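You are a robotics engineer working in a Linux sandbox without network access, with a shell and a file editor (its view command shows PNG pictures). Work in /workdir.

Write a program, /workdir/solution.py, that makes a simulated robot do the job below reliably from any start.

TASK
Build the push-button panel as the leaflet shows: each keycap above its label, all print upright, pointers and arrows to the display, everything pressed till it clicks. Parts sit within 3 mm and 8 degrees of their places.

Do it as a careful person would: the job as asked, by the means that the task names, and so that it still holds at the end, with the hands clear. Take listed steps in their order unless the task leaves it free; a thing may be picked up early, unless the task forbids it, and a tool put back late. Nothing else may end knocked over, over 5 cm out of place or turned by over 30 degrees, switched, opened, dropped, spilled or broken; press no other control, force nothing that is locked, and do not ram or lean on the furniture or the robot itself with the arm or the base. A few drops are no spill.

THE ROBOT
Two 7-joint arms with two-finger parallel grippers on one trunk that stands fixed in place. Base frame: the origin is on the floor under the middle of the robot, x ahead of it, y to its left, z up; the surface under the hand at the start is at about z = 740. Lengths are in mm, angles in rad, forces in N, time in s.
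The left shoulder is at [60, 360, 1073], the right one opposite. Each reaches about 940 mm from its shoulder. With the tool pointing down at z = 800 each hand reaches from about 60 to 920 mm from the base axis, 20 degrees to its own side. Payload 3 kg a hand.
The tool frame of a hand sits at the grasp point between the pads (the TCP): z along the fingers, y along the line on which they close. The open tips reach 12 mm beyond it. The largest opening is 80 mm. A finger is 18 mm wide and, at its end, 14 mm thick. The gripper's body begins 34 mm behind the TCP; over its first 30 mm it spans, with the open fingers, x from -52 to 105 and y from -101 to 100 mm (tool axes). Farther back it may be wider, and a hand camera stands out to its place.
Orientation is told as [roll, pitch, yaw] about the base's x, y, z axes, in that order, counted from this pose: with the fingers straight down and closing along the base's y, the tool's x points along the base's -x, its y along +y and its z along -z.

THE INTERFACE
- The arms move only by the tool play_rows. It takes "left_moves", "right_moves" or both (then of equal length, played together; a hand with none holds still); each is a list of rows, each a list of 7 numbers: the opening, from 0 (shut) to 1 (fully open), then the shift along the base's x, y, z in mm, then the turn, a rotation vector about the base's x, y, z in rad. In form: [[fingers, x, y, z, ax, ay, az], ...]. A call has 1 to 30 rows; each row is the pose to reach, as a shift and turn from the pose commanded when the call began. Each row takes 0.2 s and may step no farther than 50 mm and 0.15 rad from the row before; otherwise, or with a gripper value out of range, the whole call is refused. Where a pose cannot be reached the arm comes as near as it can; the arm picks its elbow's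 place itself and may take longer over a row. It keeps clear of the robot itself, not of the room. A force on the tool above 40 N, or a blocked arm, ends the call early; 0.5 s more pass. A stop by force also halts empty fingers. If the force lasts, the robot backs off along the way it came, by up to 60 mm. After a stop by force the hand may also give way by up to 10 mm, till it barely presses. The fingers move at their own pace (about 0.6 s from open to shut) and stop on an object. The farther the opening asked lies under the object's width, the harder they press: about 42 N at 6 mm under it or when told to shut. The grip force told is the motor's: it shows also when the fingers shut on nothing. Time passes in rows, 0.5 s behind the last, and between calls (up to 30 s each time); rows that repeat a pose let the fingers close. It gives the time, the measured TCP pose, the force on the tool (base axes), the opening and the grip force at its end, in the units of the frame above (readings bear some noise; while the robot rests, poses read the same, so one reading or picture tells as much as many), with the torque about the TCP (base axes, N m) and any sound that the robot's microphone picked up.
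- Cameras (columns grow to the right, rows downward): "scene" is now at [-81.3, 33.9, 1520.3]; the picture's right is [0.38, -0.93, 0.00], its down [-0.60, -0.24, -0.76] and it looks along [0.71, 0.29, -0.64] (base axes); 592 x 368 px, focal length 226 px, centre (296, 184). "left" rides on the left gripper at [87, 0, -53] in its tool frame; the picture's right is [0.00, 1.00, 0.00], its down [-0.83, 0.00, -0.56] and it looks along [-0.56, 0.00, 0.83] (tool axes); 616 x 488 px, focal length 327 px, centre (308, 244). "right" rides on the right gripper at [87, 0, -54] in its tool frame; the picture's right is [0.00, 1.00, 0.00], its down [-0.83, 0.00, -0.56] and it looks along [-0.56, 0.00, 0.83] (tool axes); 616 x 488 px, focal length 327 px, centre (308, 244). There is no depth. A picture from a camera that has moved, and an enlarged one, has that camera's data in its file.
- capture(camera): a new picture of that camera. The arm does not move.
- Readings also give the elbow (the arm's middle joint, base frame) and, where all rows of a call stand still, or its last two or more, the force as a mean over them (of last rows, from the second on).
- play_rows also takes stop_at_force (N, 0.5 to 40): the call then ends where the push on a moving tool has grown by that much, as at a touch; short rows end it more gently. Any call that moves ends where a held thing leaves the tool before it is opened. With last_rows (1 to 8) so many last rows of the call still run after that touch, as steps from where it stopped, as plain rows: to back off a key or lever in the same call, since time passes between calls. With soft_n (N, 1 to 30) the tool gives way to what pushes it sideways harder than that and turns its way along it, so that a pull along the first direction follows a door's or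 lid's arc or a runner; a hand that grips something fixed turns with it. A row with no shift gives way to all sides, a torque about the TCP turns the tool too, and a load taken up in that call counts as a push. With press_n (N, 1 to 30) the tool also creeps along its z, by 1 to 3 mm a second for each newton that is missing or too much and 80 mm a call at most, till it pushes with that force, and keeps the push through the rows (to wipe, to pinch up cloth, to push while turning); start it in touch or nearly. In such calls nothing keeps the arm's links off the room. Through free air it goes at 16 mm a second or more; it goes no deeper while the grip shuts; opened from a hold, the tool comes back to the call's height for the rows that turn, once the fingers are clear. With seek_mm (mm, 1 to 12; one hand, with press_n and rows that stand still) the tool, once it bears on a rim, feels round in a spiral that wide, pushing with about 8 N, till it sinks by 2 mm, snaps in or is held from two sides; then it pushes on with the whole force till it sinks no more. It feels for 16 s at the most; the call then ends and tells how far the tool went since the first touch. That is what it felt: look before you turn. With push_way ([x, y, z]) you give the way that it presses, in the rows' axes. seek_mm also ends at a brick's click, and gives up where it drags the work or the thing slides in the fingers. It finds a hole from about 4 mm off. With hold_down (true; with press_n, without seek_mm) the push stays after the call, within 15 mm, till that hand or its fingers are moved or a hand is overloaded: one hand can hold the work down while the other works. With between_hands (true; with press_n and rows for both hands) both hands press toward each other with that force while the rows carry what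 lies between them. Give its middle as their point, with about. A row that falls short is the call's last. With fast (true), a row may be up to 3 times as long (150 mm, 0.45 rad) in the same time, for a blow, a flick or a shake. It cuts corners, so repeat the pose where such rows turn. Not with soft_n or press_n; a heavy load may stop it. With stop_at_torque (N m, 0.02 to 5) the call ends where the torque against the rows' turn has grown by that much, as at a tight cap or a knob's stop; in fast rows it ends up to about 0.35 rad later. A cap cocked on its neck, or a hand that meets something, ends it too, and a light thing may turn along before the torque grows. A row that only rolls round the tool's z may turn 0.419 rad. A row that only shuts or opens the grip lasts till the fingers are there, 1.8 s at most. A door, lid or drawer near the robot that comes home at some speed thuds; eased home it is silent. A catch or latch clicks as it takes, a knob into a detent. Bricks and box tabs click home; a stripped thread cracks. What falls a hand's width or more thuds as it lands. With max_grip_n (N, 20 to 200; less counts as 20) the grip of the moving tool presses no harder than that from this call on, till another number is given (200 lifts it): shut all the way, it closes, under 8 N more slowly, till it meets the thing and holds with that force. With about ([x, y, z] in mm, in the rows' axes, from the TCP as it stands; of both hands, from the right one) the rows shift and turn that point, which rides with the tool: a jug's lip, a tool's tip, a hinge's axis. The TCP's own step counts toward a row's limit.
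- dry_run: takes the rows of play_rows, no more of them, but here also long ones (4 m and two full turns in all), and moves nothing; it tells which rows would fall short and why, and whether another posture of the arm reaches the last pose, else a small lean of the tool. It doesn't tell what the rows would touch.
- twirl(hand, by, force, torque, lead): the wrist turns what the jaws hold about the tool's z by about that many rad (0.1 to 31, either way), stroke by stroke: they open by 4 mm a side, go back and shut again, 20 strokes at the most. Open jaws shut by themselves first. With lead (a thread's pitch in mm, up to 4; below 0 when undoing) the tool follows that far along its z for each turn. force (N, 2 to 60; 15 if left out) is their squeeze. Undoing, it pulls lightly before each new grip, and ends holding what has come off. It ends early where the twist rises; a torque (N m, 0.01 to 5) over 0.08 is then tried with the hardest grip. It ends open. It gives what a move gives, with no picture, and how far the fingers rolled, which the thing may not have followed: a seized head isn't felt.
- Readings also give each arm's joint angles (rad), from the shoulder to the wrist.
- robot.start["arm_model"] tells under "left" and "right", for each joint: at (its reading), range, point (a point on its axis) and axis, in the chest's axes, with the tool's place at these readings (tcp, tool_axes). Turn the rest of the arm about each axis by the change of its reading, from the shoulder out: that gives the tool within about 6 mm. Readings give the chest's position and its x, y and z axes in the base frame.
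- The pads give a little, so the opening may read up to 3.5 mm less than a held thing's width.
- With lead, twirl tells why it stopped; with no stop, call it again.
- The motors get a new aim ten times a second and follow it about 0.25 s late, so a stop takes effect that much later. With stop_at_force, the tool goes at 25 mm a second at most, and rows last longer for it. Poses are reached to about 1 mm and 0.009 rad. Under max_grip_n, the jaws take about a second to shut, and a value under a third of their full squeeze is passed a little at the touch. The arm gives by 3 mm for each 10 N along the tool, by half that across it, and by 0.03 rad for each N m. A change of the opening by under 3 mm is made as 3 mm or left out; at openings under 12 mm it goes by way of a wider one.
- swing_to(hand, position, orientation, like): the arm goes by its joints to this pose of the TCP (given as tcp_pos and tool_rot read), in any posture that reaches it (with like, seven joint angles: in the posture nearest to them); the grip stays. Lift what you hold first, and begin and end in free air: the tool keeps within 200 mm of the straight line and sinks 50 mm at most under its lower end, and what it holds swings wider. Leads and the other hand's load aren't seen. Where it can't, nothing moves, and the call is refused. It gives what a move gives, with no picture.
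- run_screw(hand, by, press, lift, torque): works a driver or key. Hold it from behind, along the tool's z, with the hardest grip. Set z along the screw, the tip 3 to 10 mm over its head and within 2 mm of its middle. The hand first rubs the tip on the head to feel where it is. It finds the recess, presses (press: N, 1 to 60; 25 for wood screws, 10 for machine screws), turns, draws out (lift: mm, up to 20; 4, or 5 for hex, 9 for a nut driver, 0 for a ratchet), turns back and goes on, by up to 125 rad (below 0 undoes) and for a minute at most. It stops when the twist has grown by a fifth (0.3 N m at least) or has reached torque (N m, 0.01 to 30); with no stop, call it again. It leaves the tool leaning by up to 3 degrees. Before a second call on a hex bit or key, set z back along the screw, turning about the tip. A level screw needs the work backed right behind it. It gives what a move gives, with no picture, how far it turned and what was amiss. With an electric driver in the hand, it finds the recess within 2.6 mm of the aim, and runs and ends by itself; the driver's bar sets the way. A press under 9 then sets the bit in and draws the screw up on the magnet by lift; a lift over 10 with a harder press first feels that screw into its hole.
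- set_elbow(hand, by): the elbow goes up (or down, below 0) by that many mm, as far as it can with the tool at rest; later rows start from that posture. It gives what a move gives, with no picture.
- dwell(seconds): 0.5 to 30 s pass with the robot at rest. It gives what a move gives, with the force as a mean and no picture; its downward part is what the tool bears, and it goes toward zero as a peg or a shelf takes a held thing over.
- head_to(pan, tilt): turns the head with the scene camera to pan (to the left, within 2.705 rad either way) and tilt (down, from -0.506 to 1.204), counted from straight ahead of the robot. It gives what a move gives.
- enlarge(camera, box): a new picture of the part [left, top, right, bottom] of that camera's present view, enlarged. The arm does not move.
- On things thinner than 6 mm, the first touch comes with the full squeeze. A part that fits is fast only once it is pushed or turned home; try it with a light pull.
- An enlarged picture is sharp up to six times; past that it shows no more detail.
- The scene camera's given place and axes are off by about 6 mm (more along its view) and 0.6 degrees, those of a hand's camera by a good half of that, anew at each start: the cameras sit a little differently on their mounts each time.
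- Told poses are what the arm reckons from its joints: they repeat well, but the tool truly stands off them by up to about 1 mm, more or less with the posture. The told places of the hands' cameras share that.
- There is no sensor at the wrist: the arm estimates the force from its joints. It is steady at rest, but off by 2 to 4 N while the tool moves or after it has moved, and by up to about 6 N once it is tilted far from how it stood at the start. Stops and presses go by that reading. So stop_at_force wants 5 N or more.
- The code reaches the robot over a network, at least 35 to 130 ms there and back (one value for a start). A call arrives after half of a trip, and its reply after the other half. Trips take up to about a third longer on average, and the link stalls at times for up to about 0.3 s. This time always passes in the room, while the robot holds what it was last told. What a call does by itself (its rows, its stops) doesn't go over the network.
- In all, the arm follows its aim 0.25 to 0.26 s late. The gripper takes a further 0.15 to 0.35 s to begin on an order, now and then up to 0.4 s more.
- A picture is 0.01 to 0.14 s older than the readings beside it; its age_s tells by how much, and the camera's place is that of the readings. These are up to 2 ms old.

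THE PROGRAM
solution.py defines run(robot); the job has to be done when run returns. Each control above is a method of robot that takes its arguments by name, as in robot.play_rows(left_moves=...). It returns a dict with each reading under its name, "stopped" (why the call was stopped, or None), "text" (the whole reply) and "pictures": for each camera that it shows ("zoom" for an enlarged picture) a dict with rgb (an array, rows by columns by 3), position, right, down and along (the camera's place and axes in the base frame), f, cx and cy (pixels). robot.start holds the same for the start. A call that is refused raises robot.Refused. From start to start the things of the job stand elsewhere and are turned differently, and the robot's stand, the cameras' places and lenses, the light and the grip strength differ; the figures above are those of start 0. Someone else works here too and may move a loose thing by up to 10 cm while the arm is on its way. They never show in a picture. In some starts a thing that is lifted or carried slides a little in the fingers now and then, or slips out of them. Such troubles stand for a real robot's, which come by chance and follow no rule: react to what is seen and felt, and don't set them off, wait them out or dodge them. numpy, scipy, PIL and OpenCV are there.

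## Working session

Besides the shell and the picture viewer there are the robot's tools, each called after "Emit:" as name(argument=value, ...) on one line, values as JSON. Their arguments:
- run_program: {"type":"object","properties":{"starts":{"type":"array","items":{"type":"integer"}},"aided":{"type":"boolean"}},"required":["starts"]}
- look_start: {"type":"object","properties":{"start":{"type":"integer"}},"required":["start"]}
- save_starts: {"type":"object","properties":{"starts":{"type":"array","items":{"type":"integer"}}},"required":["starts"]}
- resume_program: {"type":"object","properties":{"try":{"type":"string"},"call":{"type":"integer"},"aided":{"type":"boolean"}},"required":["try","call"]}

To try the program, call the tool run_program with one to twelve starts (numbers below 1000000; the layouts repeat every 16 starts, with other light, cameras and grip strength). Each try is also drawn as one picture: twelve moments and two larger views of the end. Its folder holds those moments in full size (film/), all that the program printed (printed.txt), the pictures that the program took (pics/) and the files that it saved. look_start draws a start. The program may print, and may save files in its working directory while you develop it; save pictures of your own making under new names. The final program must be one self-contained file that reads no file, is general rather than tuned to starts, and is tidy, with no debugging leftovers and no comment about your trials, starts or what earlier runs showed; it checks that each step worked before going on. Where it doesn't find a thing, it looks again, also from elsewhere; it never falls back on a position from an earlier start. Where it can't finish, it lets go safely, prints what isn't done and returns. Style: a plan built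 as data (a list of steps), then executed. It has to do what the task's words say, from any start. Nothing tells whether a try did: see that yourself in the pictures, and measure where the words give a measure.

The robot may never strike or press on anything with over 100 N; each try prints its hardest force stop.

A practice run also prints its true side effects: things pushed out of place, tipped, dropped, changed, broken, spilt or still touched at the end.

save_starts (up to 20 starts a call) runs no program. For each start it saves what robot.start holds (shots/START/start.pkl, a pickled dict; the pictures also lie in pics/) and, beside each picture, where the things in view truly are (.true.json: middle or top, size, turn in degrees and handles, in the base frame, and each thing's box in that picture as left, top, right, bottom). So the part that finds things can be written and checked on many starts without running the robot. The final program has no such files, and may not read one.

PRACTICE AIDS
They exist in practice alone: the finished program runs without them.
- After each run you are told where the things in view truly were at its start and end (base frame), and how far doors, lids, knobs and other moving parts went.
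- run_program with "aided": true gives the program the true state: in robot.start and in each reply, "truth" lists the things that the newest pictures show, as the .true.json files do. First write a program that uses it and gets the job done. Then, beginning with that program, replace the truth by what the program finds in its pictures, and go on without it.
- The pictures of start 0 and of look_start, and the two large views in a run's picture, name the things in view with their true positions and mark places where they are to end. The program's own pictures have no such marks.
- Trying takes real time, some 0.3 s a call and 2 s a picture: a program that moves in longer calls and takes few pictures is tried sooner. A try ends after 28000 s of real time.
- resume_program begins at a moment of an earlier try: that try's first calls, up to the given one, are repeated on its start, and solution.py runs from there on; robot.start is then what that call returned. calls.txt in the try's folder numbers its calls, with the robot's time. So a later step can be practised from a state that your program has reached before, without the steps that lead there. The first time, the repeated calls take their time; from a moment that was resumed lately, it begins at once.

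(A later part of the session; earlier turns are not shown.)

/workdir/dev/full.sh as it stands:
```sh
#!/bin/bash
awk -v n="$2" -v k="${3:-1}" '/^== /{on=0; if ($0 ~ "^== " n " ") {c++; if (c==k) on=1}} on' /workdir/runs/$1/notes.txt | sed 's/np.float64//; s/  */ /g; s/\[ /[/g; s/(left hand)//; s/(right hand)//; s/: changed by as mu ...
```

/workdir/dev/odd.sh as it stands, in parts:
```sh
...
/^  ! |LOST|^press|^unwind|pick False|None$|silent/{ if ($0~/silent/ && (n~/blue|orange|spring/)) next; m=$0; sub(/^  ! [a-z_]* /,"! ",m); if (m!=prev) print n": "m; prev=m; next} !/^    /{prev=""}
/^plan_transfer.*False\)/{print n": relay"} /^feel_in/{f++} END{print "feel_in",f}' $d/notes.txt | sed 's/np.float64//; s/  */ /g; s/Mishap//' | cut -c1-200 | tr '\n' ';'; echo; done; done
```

View /workdir/pics/a.png

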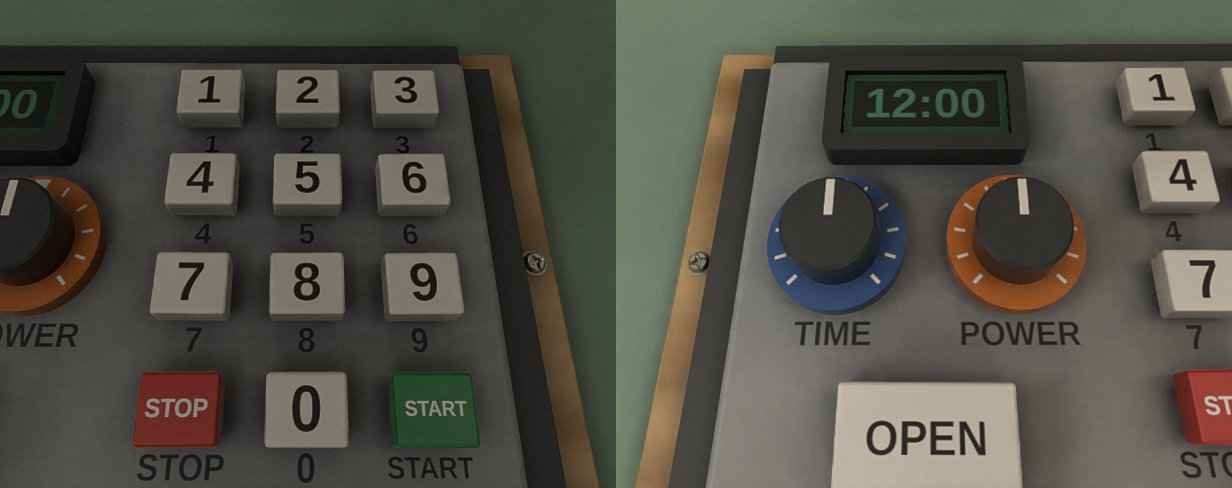

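```bash
cd /workdir/dev && ./full.sh 024_start16 bezel | head -16; ./full.sh 016_start3 6 | head -20; grep -l LOST ../runs/*/notes.txt; grep -c "left the tool" ../runs/*/notes.txt | grep -v ":0"
```

```text
== bezel 28
plan_transfer bezel [755.97 328.08 739.8 ] [0. 0. 84.3] ('left', '[0. 0. 13.6] [0. 0. -90.]', 12, 6, (9.9), True)
 137.0 l follow<g [756.11 326.99 781.71] err [0.15 -1.1 0.31] [-4. 2. 0.] F [0.6 0.2 -0.9] w 52.1 [-0.1 0.9 0.2 1.6 -0.2 0.7 0.1] 
sight bezel [757.03 328.42 739.42] [0. 0. 84.4]
 137.8 l move<pick [757.03 329.45 769.69] err [0.21 0.35 0.58] [-2. 2. -1.] F [-0.2 -0.7 0. ] w 52.1 
 139.6 l move<lower [756.73 329.05 752.99] err [-0.09 -0.05 -0.12] [-2. 2. -1.] F [-0.9 0.2 0.4] w 52.1 
 140.8 l open<pick [756.73 329.15 752.89] err [-0.09 0.05 -0.22] [-4. 2. -1.] F [-0.9 0.3 0.5] w 39.2 
pick True [0.4 0. -13.47] [-0.1 -0.2 90.1]
LOST [741.53 268.35 792.49] 33.6 stopped in row 7 : the held thing left the tool; the commanded pose is now the measured one
 ! follow Mishap('the bezel has slipped out')
 ! attempt Mishap('the bezel has slipped out')
 144.0 l follow<g [686.43 266.85 943.69] err [-0.19 -0.12 -0.85] [-2. -4. 4.] F [1.2 0.1 -2. ] w 33.6 [-0.1 0.4 0.2 1.9 -0.1 0.9 0.2] 
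plan_transfer bezel [751.47 305.27 739.8 ] [0. 0. 74.7] ('left', '[0. 0. 13.6] [0. 0. -90.]', 12, 6, (6.5), True)
 148.6 l follow<g [751.13 305.23 781.82] err [-0.34 -0.05 0.42] [2. -1. 4.] F [0.1 0.8 -0.1] w 52.5 [-0.1 0.9 0.2 1.6 -0.2 0.7 -0.1] 
sight bezel [752.06 305.23 739.93] [-0. 0. 74.7]
 149.4 l move<pick [752.43 304.83 769.19] err [0.2 -0.53 -0.35] [2. -1. 4.] F [-0.8 0.8 0.4] w 52.5 
== 6 58
plan_transfer 6 [891.84 -314.41 740.06] [-0. -0. 62.1] ('right', '[0. 0. 16.32] [0. 25.8 140.4]', 12, 10, (15.8), False)
 612.3 r follow<g [891.91 -315.37 784.4 ] err [0.07 -0.96 0.01] [-4. 4. -5.] F [0.2 0.5 0. ] w 40.2 
sight 6 [891.42 -313.42 740.26] [0. -0. 61.7]
 613.5 r move<pick [891.39 -312.85 771.24] err [-0.15 -0.37 -0.65] [-4. 4. 0.] F [0.6 1.6 -0.2] w 40.2 
 615.3 r move<lower [890.99 -312.55 757.04] err [-0.55 -0.07 0.15] [-4. 4. 0.] F [0.3 1.2 0. ] w 40.2 
 616.4 r open<pick [890.99 -312.55 757.14] err [-0.55 -0.07 0.25] [-4. 4. 0.] F [0.3 1. 0.1] w 28.8 
pick True [7.21 0. -15.27] [17. 19.3 -137.6]
 620.2 r follow<g [515.28 4.49 776.74] err [-0.12 -0.83 -0.21] [-3. -0. -0.] F [0.5 1.6 -0.9] w 28.8 
check_hold [7.34 -0.11 -14.91] [17.8 19.3 -137.7]
 623.5 r move<lower [515.87 5.35 757.24] err [0.39 -1.19 2.29] [-1. -2. -3.] F [-0.2 1.4 0.1] w 28.8 stopped in row 12 
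 624.3 r ease<lay_down [515.97 5.25 757.24] err [-0.07 -1.08 0.03] [0. 0. 0.] F [-0.1 1.4 -0.5] w 28.8 
 625.3 r open<let_go [515.97 5.25 757.24] err [-0.07 -1.08 0.03] [0. 0. 0.] F [-0.1 1.4 -0.4] w 39.8 
 626.2 r rise<let_go [515.67 5.45 784.94] err [-0.37 -0.88 -0.27] [-0. 0. 0.] F [1.1 0. -1.7] w 39.8 
plan_transfer 6 [516.07 5.1 740.06] [0. 0. 89.8] ('right', '[0. 0. 13.6] [0. 0. 90.]', 12, 2.4, (10.8), True)
 629.7 r follow<g [515.07 4.15 781.54] err [-1. -0.94 -0.13] [4. 5. -2.] F [1.5 1.2 0.4] w 30.6 
sight 6 [516.58 5.1 740.27] [0. -0. 90.1]
 630.6 r move<pick [516.92 5.81 769.45] err [-0.03 -0.26 0.34] [3. 4. 1.] F [0.9 1.2 -0.5] w 30.6 
 632.4 r move<lower [516.72 5.71 753.35] err [-0.23 -0.36 -0.76] [3. 4. 1.] F [0.2 0.9 0.1] w 30.6 
 633.5 r open<pick [516.62 5.61 753.95] err [-0.33 -0.46 -0.16] [3. 4. 1.] F [1.8 1.3 0.9] w 18.4 
../runs/016_start3/notes.txt
../runs/024_start16/notes.txt
../runs/016_start3/notes.txt:1
../runs/024_start16/notes.txt:1
```

```bash
cd /workdir/dev && ./full.sh 016_start3 6 | sed -n 20,60p | cut -c1-200 | grep -v "move<\|push<"; grep -n "LOST\|left the tool" ../runs/016_start3/notes.txt | cut -c1-250
```

```text
 633.5 r open<pick [516.62 5.61 753.95] err [-0.33 -0.46 -0.16] [3. 4. 1.] F [1.8 1.3 0.9] w 18.4 
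pick True [-0.02 0. -13.68] [-0.2 0.2 -90.1]
 636.9 r follow<g [735.58 -142.09 803.95] err [-0.73 -0.22 0.21] [1. -2. 8.] F [-0.2 0.8 -1.3] w 18.4 
check_hold [0.7 0.1 -14.14] [0.4 0.3 -90.3]
panel_here [-0.35 -0.22 -0.33] [-0.3 -1.9 -2.1]
check_hold [1.87 0.02 -14.86] [0.5 0.2 -90.3]
 642.9 r feel_in<g [734.9 -143.97 776.8 ] err [-2.11 -1.5 -5.7 ] [-1. -0. -1.] F [-0.4 1.5 -0.2] w 18.4 the right tool went since the first touch: [-1.1, 0.4, -5.6] stopp
feel_in [734.95 -142.16 761.93]
 649.7 r ease<push [734.9 -143.67 776.6 ] err [-1.21 -1.9 -0.3 ] [0. -2. -0.] F [0.3 1.5 -1.2] w 18.4 
 651.0 r open<let_go [734.9 -143.67 776.5 ] err [-1.21 -1.9 -0.4 ] [0. -2. -0.] F [0.3 1.6 -1.4] w 21.4 
 652.0 r rise<let_go [734.9 -143.77 803.7 ] err [-1.21 -2. -1.2 ] [0. -2. -0.] F [0.8 0.4 -2. ] w 21.4 
inspect [0.16 -0.13 0.4 ] [0.9 -0.3 0. ] silent
 653.3 r follow<g [736.43 -143.42 794.68] err [0.44 -0.85 -0.66] [2. -3. 3.] F [-0.2 0.7 -0.1] w 0.0 
 661.7 r ease<push [736.53 -142.22 787.78] err [-0.08 -1.05 0.67] [3. -2. -2.] F [0.5 1. 3.9] w 0.0 
 662.6 r rise<press [737.43 -141.82 795.08] err [0.82 -0.65 -0.03] [5. -2. -2.] F [-0.4 0.7 -2.1] w 0.0 
 664.0 r open<press [737.43 -141.42 795.18] err [0.82 -0.25 0.07] [5. -2. -2.] F [0.3 0.4 -2.4] w 60.0 
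 664.7 r rise<press [736.43 -142.02 806.08] err [-0.18 -0.85 -1.03] [5. -2. -2.] F [0.6 -0.5 -1.1] w 60.0 
press False
inspect [0.45 -0.3 0.87] [1. -0.3 -0.1] silent
plan_transfer 6 [736.45 -142.35 763.8 ] [1. -0.4 -0.3] ('right', '[0. 0. 14.81] [-0. 8.6 39.6]', 12, 10, (14.2), False)
 667.3 r follow<g [736.39 -142.67 807.03] err [0.03 -0.08 0.42] [5. -6. -2.] F [1. 0.3 0.6] w 40.9 
508:LOST [514.89   4.91 773.09] 20.7  stopped in row 1 (right hand): the held thing left the tool; the commanded pose is now the measured one
```

```bash
cd /workdir/dev && sed -n 465,512p ../runs/016_start3/notes.txt | sed 's/np.float64//; s/  */ /g; s/\[ /[/g; s/(left hand)//; s/(right hand)//; s/: changed by as much.*//' | cut -c1-260 | grep -v "^check_hold\|^panel_here"; cat ../runs/*/notes.txt | grep -o "heard: [a-z, ]*" | sort | uniq -c
```

```text
 638.7 r move<insert [735.8 -144.17 785. ] err [-0.93 -1.3 -0.36] [6. -1. 1.] F [0.8 -0.2 0.4] w 18.4 
 640.2 r move<lower [736. -144.27 782.1 ] err [-0.73 -1.4 5.04] [6. 1. -0.] F [0.8 1.7 0.6] w 18.4 stopped in row 5 
 642.9 r feel_in<g [734.9 -143.97 776.8 ] err [-2.11 -1.5 -5.7 ] [-1. -0. -1.] F [-0.4 1.5 -0.2] w 18.4 the right tool went since the first touch: [-1.1, 0.4, -5.6] stopped in row 2 : it sank and bears again, or is held from two sides; the com
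feel_in [734.95 -142.16 761.93]
 643.6 r push<insert [735. -143.87 776.8 ] err [-0.44 -1.72 2.6 ] [2. 0. 1.] F [-2.5 0.7 4.6] w 18.4 
 644.4 r push<insert [735. -143.77 776.8 ] err [0.24 -1.55 5.6 ] [3. -4. 0.] F [-2.2 0.4 9.3] w 18.4 
 645.1 r push<insert [735. -143.67 776.8 ] err [0.89 -1.35 8.6 ] [4. -6. 0.] F [-1.9 -0.2 14.1] w 18.4 
 645.9 r push<insert [735. -143.67 776.8 ] err [1.51 -1.2 11.6 ] [4. -6. 0.] F [-4.3 0.3 19.5] w 18.4 
 646.7 r push<insert [735. -143.57 776.7 ] err [2.37 -0.99 14.5 ] [6. -9. 0.] F [-4.2 0. 24.2] w 18.4 
 647.4 r push<insert [735. -143.57 776.6 ] err [3.22 -0.85 17.4 ] [6. -14. 0.] F [-4.4 -0.6 28.8] w 18.4 
 648.2 r push<insert [735. -143.57 776.5 ] err [3.9 -0.71 18.98] [6. -16. 0.] F [-3. -0.6 31.3] w 18.4 
 649.0 r push<insert [735.1 -143.57 776.5 ] err [4.39 -0.62 19.66] [6. -16. 0.] F [-3.2 -0.7 31.7] w 18.4 
 649.7 r ease<push [734.9 -143.67 776.6 ] err [-1.21 -1.9 -0.3 ] [0. -2. -0.] F [0.3 1.5 -1.2] w 18.4 
 651.0 r open<let_go [734.9 -143.67 776.5 ] err [-1.21 -1.9 -0.4 ] [0. -2. -0.] F [0.3 1.6 -1.4] w 21.4 
 652.0 r rise<let_go [734.9 -143.77 803.7 ] err [-1.21 -2. -1.2 ] [0. -2. -0.] F [0.8 0.4 -2. ] w 21.4 
inspect [0.16 -0.13 0.4 ] [0.9 -0.3 0. ] silent
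 653.3 r follow<g [736.43 -143.42 794.68] err [0.44 -0.85 -0.66] [2. -3. 3.] F [-0.2 0.7 -0.1] w 0.0 
 654.9 r move<lower [736.43 -142.22 787.68] err [-0.05 -0.64 1.9 ] [2. -3. 3.] F [0. 0.3 4.1] w 0.0 
 655.6 r push<press [736.53 -142.12 787.58] err [0.48 -0.43 4.8 ] [-0. -3. 3.] F [-2.8 -0.4 9.3] w 0.0 
 656.4 r push<press [736.53 -142.12 787.48] err [1.19 -0.25 7.7 ] [-0. -7. 1.] F [-2.7 -1. 14. ] w 0.0 
 657.1 r push<press [736.53 -142.12 787.48] err [1.89 -0.01 10.7 ] [-0. -10. 2.] F [-2.5 0. 18.7] w 0.0 
 657.9 r push<press [736.53 -142.12 787.38] err [2.57 0.13 13.6 ] [-0. -10. 1.] F [-5.2 -0.8 23.8] w 0.0 
 658.7 r push<press [736.63 -142.02 787.38] err [3.62 0.44 16.6 ] [-0. -14. 1.] F [-5.2 -1.2 28.9] w 0.0 
 659.4 r push<press [736.63 -142.02 787.38] err [4.54 0.69 19.44] [2. -16. 1.] F [-4.3 -1.5 31.7] w 0.0 
 660.2 r push<press [736.53 -142.02 787.38] err [5.12 0.92 21.16] [2. -18. 1.] F [-3. -1.6 34.4] w 0.0 
 661.0 r push<press [736.63 -142.02 787.28] err [5.61 1.11 21.7 ] [2. -19. 3.] F [-3.4 -0.2 36. ] w 0.0 
 661.7 r ease<push [736.53 -142.22 787.78] err [-0.08 -1.05 0.67] [3. -2. -2.] F [0.5 1. 3.9] w 0.0 
 662.6 r rise<press [737.43 -141.82 795.08] err [0.82 -0.65 -0.03] [5. -2. -2.] F [-0.4 0.7 -2.1] w 0.0 
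 664.0 r open<press [737.43 -141.42 795.18] err [0.82 -0.25 0.07] [5. -2. -2.] F [0.3 0.4 -2.4] w 60.0 
 664.7 r rise<press [736.43 -142.02 806.08] err [-0.18 -0.85 -1.03] [5. -2. -2.] F [0.6 -0.5 -1.1] w 60.0 
press False
inspect [0.45 -0.3 0.87] [1. -0.3 -0.1] silent
plan_transfer 6 [736.45 -142.35 763.8 ] [1. -0.4 -0.3] ('right', '[0. 0. 14.81] [-0. 8.6 39.6]', 12, 10, (14.2), False)
 667.3 r follow<g [736.39 -142.67 807.03] err [0.03 -0.08 0.42] [5. -6. -2.] F [1. 0.3 0.6] w 40.9 
sight 6 [736.03 -142.33 763.33] [0. -0. -0.1]
 668.2 r move<pick [736.32 -142.76 792.83] err [0.02 -0.96 -0.68] [3. -4. -2.] F [0.9 -0.3 0.2] w 40.9 
 669.9 r move<lower [736.12 -142.86 777.73] err [-0.18 -1.06 -0.78] [3. -4. -1.] F [1.3 0.6 0.9] w 40.9 
 671.1 r open<pick [736.12 -142.76 777.83] err [-0.18 -0.96 -0.68] [3. -4. -1.] F [1.4 0.7 1. ] w 28.8 
pick True [2.3 0. -14.32] [5.3 -6.4 -39.8]
 673.7 r follow<g [515.35 4.64 774.53] err [0.04 -0.58 -0.03] [0. -0. -1.] F [0.7 0.2 0.4] w 28.5 
 ! check_hold Mishap('the 6 sits badly in the fingers')
LOST [514.89 4.91 773.09] 20.7 stopped in row 1 : the held thing left the tool; the commanded pose is now the measured one
 ! attempt Mishap('the 6 has slipped out')
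 675.1 r open<free_hands [514.99 4.91 773.09] err [-0.45 -0.63 0.09] [0. 0. 0.] F [1. 0.2 -0.1] w 24.8 
 676.0 r rise<free_hands [514.49 5.21 800.99] err [-0.95 -0.33 -0.01] [0. -0. 0.] F [0.6 0.4 -1.2] w 24.8 
 679.2 r follow<g [399.15 -480.59 980.29] err [-0.85 -0.59 0.23] [0. 3. -1.] F [2.9 1.1 -1.5] w 24.8 
      3 heard: snap
    180 heard: snap 
      9 heard: snap stopped in row 
```

```bash
cd /workdir; ls dev dev/src; wc -l dev/src/*; cat dev/src/i_work.py
```

```text
dev:
ba1.pkl
ba1.py
ba2.pkl
ba2.py
brief.sh
build.py
dims.py
dims2.py
e1.py
e10.py
e11.py
e2.py
e3.py
e4.py
e5.py
e6.py
e7.py
e8.py
e9.py
ed.py
exp_base.py
fitdims.py
fitparts.py
fitparts2.py
full.sh
geo.py
glyph_table.old
glyph_table.txt
glyphs.pkl
glyphs.py
glyphs2.py
hook.py
leaf.py
lib.py
mkglyphs.py
odd.sh
parts.pkl
runs16.py
src
t1.pkl
t1.py
t10.py
t11.py
t12.py
t13.py
t14.py
t15.py
t16.py
t17.py
t18.py
t19.py
t2.py
t20.py
t21.py
t22.py
t23.py
t24.py
t25.py
t26.py
t27.py
t28.py
t29.py
t3.py
t30.py
t31.py
t32.py
t33.py
t4.py
t5.py
t6.py
t7.py
t8.py
t9.py

dev/src:
a_head.py
b_geometry.py
c_shapes.py
d_vision.py
e_arm.py
f_find.py
g_bench.py
h_job.py
i_work.py
   17 dev/src/a_head.py
   43 dev/src/b_geometry.py
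  203 dev/src/c_shapes.py
  160 dev/src/d_vision.py
  200 dev/src/e_arm.py
  142 dev/src/f_find.py
  235 dev/src/g_bench.py
  196 dev/src/h_job.py
  260 dev/src/i_work.py
 1456 total
    # ---- looking closely

    def close_view(self, arm, point, radius, subject=None):
        """An enlarged picture round a point, leaving out what the parts before it cover."""
        view = arm.look(point, radius)
        limit = norm((point - view.eye)[:2]) if subject else np.inf
        view.hide([part.corners(1.0) for part in self.bench.parts
                   if part is not subject and norm((part.middle - view.eye)[:2]) < limit])
        return view

    def lose(self, part):
        """Forgets where a part is; it will be looked for round its last place."""
        self.bench.parts.remove(part)
        self.doubts.append(part.middle)

    def sight(self, arm, part):
        """Looks at a loose part and notes how it stands now; forgets it if it is gone."""
        view = self.close_view(arm, part.middle, part.shape.radius + 8, part)
        found = identify(view, part.pose[:3, 3], 9, [names for names in FAMILIES if part.name in names])
        if not found:
            self.lose(part)
            raise Mishap(f"the {part.name} is no longer there")
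        part.name, part.pose = found.name, refine([view], found.shape, found.pose, UPRIGHT)[0]
        part.sightings += 1

    def check_hold(self, arm):
        """Finds how the part sits in the fingers."""
        part = arm.load
        view = arm.look(part.middle, part.shape.radius + 8)
        slid = [arm.pose @ frame((0, 0, z), pitch=pitch) @ arm.hold
                for z in (1, -2, -5) for pitch in np.linspace(-0.4, 0.4, 9)]
        pose = locate(view, part.shape, part.pose, slid)
        if pose is None:
            raise Mishap(f"the {part.name} sits badly in the fingers")
        part.pose, arm.hold = pose, inv(arm.pose) @ pose

    def seat_here(self, arm, step, seat):
        """The seat's pose as the camera sees it from here, by the print on the panel round it."""
        panel = self.bench.panel
        view = self.close_view(arm, apply(panel, (*step.place, 0)), 62)
        pose, share = refine([view], self.labelled, panel, (1, 1, 0.3, 0.002, 0.002, 0.004), (1.2, 0.7, 0.4, 0.3))
        return pose @ inv(panel) @ seat if share > 0.4 else seat

    def inspect(self, arm, step, part, goal):
        """Looks how a part stands that was left at its seat; gives how far it is beside and above it."""
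        seat = self.seat_here(arm, step, goal)
        view = self.close_view(arm, apply(seat, part.shape.middle), part.shape.radius + 8, part)
        pose = locate(view, part.shape, part.pose, [moved(seat, z * UP) for z in (0, 2.5, 5)])
        if pose is None:
            self.lose(part)
            raise Mishap(f"the {part.name} is not at its place")
        part.pose = pose
        return misplacement(part, seat, pose)

    # ---- handling a part

    def pick(self, part, transfer):
        """Takes the part up; False if a close look shows it otherwise than planned for."""
        arm, name, planned = transfer.arm, part.name, part.pose
        arm.opening = transfer.width + transfer.play
        hand = part.pose @ transfer.grip
        self.travel(arm, moved(hand, (28 + 90 * max(0, hand[2, 0])) * UP))
        self.sight(arm, part)
        shift, turn = between(planned, part.pose)
        if name == "spring":
            spin, turn = frame(yaw=turn[2]), 0 * turn
            transfer.grip, transfer.goal = inv(spin) @ transfer.grip, transfer.goal @ spin
        if part.name != name or norm(shift) > 3 or norm(turn) > 0.08:
            return False
        hand = part.pose @ transfer.grip
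        arm.move(moved(hand, (part.shape.size[2] + 3) * UP))
        arm.lower(hand, 3.0)
        if norm(between(arm.pose, hand)[0]) > 2.2:
            self.doubts.append(part.middle)
            raise Mishap(f"the fingers met something at the {name}")
        narrow = transfer.width if transfer.final else min(part.shape.size[:2])
        arm.open(narrow - 7)
        if not narrow - 3.5 < arm.width < transfer.width + 1.5:
            raise Mishap(f"the fingers missed the {name}")
        if not transfer.final and not part.shape.round and np.abs(part.shape.size[:2] - arm.width).min() < 2:
            part.pose = part.pose @ frame(yaw=wrap(4 * heading(transfer.grip)) / 4)
        hold = inv(arm.pose) @ part.pose
        hold[1, 3] = 0
        arm.load, arm.hold = part, hold
        return True

    def let_go(self, arm, play):
        arm.load = None
        arm.open(arm.width + 1 + play)
        arm.rise(28)

    def lay_down(self, arm, goal):
        """Stands the held part on the table."""
        part = arm.load
        self.travel(arm, moved(goal, 20 * UP) @ inv(arm.hold))
        with suppress(Mishap):
            self.check_hold(arm)
        arm.lower(moved(goal, -2 * UP) @ inv(arm.hold))
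        arm.ease()
        self.let_go(arm, 10)
        part.pose = frame((*part.pose[:2, 3], self.bench.table), heading(part.pose))

    def insert(self, step, transfer):
        """Brings the held part to its place and presses it home."""
        arm, part, seat = transfer.arm, transfer.arm.load, transfer.goal

        def hand_at(height):
            return moved(seat, (height - step.depth) * UP) @ inv(arm.hold)

        def sunk():
            return part.pose[2, 3] < seat[2, 3] + 2.8

        self.travel(arm, hand_at(30))
        arm.clicked = False
        for _ in range(3):
            self.check_hold(arm)
            arm.move(hand_at(step.mouth + 10))
            seat = self.seat_here(arm, step, transfer.goal)
            self.check_hold(arm)
            hand = transfer.goal @ inv(arm.hold)
            fit = hand_fit(self.bench, arm, moved(hand, UP), transfer.width, RELEASES, self.bench.boxes(part), -1.0)
            if not fit:
                break
            arm.move(hand_at(step.mouth + 2.5))
            arm.lower(hand_at(step.depth - 1))
            if not sunk():
                arm.feel_in()
            if sunk():
                arm.push(33)
                self.let_go(arm, min(fit[1], transfer.release))
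                return
            arm.rise(10)
        raise Mishap(f"the {part.name} does not go on")

    def press(self, arm, part):
        """Presses a part that stands on its place home with the fingertips."""
        shape = part.shape
        arm.opening = 2 * shape.hole[0] + 1 if shape.hole else 0
        tops = [part.pose @ frame((0, 0, shape.size[2] + TIP), yaw) for yaw in (pi / 2, -pi / 2, 0, pi)]
        top = min(tops[:2] if shape.hole else tops, key=lambda pose: norm(between(arm.pose, pose)[1]))
        self.travel(arm, moved(top, 8 * UP))
        arm.lower(moved(top, -2 * UP))
        arm.push(36)
        arm.rise(8)
        arm.open(60)
        arm.rise(12)

    # ---- carrying out a step

    def loose_part(self, step):
        """A loose part that looks like the step's, or else one that may do so on a closer look."""
        loose = [part for part in self.bench.parts if not part.seated]
        for part in loose:
            if part.name == step.part:
                return part
        for part in loose:
            if part.name == TWINS.get(step.part) and part.sightings < 2:
                part.name, part.pose = step.part, part.pose @ frame(yaw=pi)
                return part
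        return None

    def choose(self, step):
        """The loose part for a step; looks over the whole table again if none is known."""
        while self.doubts:
            self.scan_round(self.doubts.pop())
        for arm in self.arms:
            if not self.loose_part(step):
                self.survey(arm)
        if not self.loose_part(step):
            raise Mishap(f"the {step.part} was not found")
        return self.loose_part(step)

    def attempt(self, step, part):
        """Takes the part a stage nearer to being fitted."""
        transfer = plan_transfer(self.bench, self.arms, part, step.seats(self.bench.panel))
        if transfer is None:
            raise Mishap(f"no way to take the {step.part}")
        arm = transfer.arm
        if not self.pick(part, transfer):
            return
        if not transfer.final:
            self.lay_down(arm, transfer.goal)
            return
        self.insert(step, transfer)
        beside, above = self.inspect(arm, step, part, transfer.goal)
        if beside < 3 and (above > 1.8 or step.clicks and not arm.clicked):
            self.press(arm, part)
            beside, above = self.inspect(arm, step, part, transfer.goal)
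        if arm.clicked or beside < 2.5 and above < (0.8 if step.clicks else 1.8):
            part.pose, part.seated, self.fitted[step] = transfer.goal, True, part

    def free_hands(self):
        """Puts down what a hand still holds, and takes the fingers up from among the parts."""
        for arm in self.arms:
            if arm.load and arm.holding:
                if arm.wound:
                    self.park(arm)
                self.lay_down(arm, frame(free_spots(self.bench, arm.load)[0], heading(arm.load.pose)))
            elif arm.load:
                self.lose(arm.load)
                arm.load = None
            if arm.pose[2, 3] < self.bench.table + 38:
                arm.open(max(arm.width + 4, arm.opening))
                arm.rise(28)

    def carry_out(self, step):
        """Works at a step till its part is fitted."""
        trouble = f"the {step.part} does not stay at its place"
        for _ in range(10):
            try:
                self.free_hands()
                self.attempt(step, self.choose(step))
            except Mishap as mishap:
                trouble = str(mishap)
            if step in self.fitted:
                return
        raise Mishap(trouble)

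    def review(self):
        """Looks at the finished panel, and takes back each step whose printed part is not seen at its place."""
        unseen = {step: part for step, part in self.fitted.items() if part.shape.ink}
        for arm in self.arms[::-1]:
            point = apply(self.bench.panel, (0, 61 * arm.hand, 10))
            self.travel(arm, arm.drawn_in(arm.viewpoint(point, 190, 0, 0.1)))
            view = arm.look(point, 80)
            panel = refine([view], self.labelled, self.bench.panel, LEVEL, (2, 1, 0.6, 0.4))[0]
            for step, part in list(unseen.items()):
                seat = panel @ inv(self.bench.panel) @ part.pose
                pose = refine([view], part.shape, seat)[0]
                if misplacement(part, seat, pose)[0] < 3 and print_match(view, part.shape, [pose])[0] > 0.5:
                    del unseen[step]
        for step in unseen:
            del self.fitted[step]

    def finish(self):
        """Leaves both hands empty and clear of the work."""
        with suppress(Mishap):
            self.free_hands()
        for arm in self.arms:
            if arm.load:
                arm.lower(moved(arm.aim, (self.bench.table - arm.load.corners()[:, 2].min()) * UP))
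                self.let_go(arm, 6)
            with suppress(Mishap):
                self.park(arm)


def run(robot):
    job, plan = Job(robot), []
    try:
        job.prepare()
        plan = make_plan(job.stems)
        for step in plan:
            job.carry_out(step)
        job.review()
    except (Mishap, robot.Refused) as trouble:
        print(f"Stopped: {trouble}.")
    if job.bench:
        job.finish()
    undone = [step.part for step in plan if step not in job.fitted] if plan else ["the whole panel"]
    print(f"Not done: {', '.join(undone)}." if undone else "The panel is built.")
```

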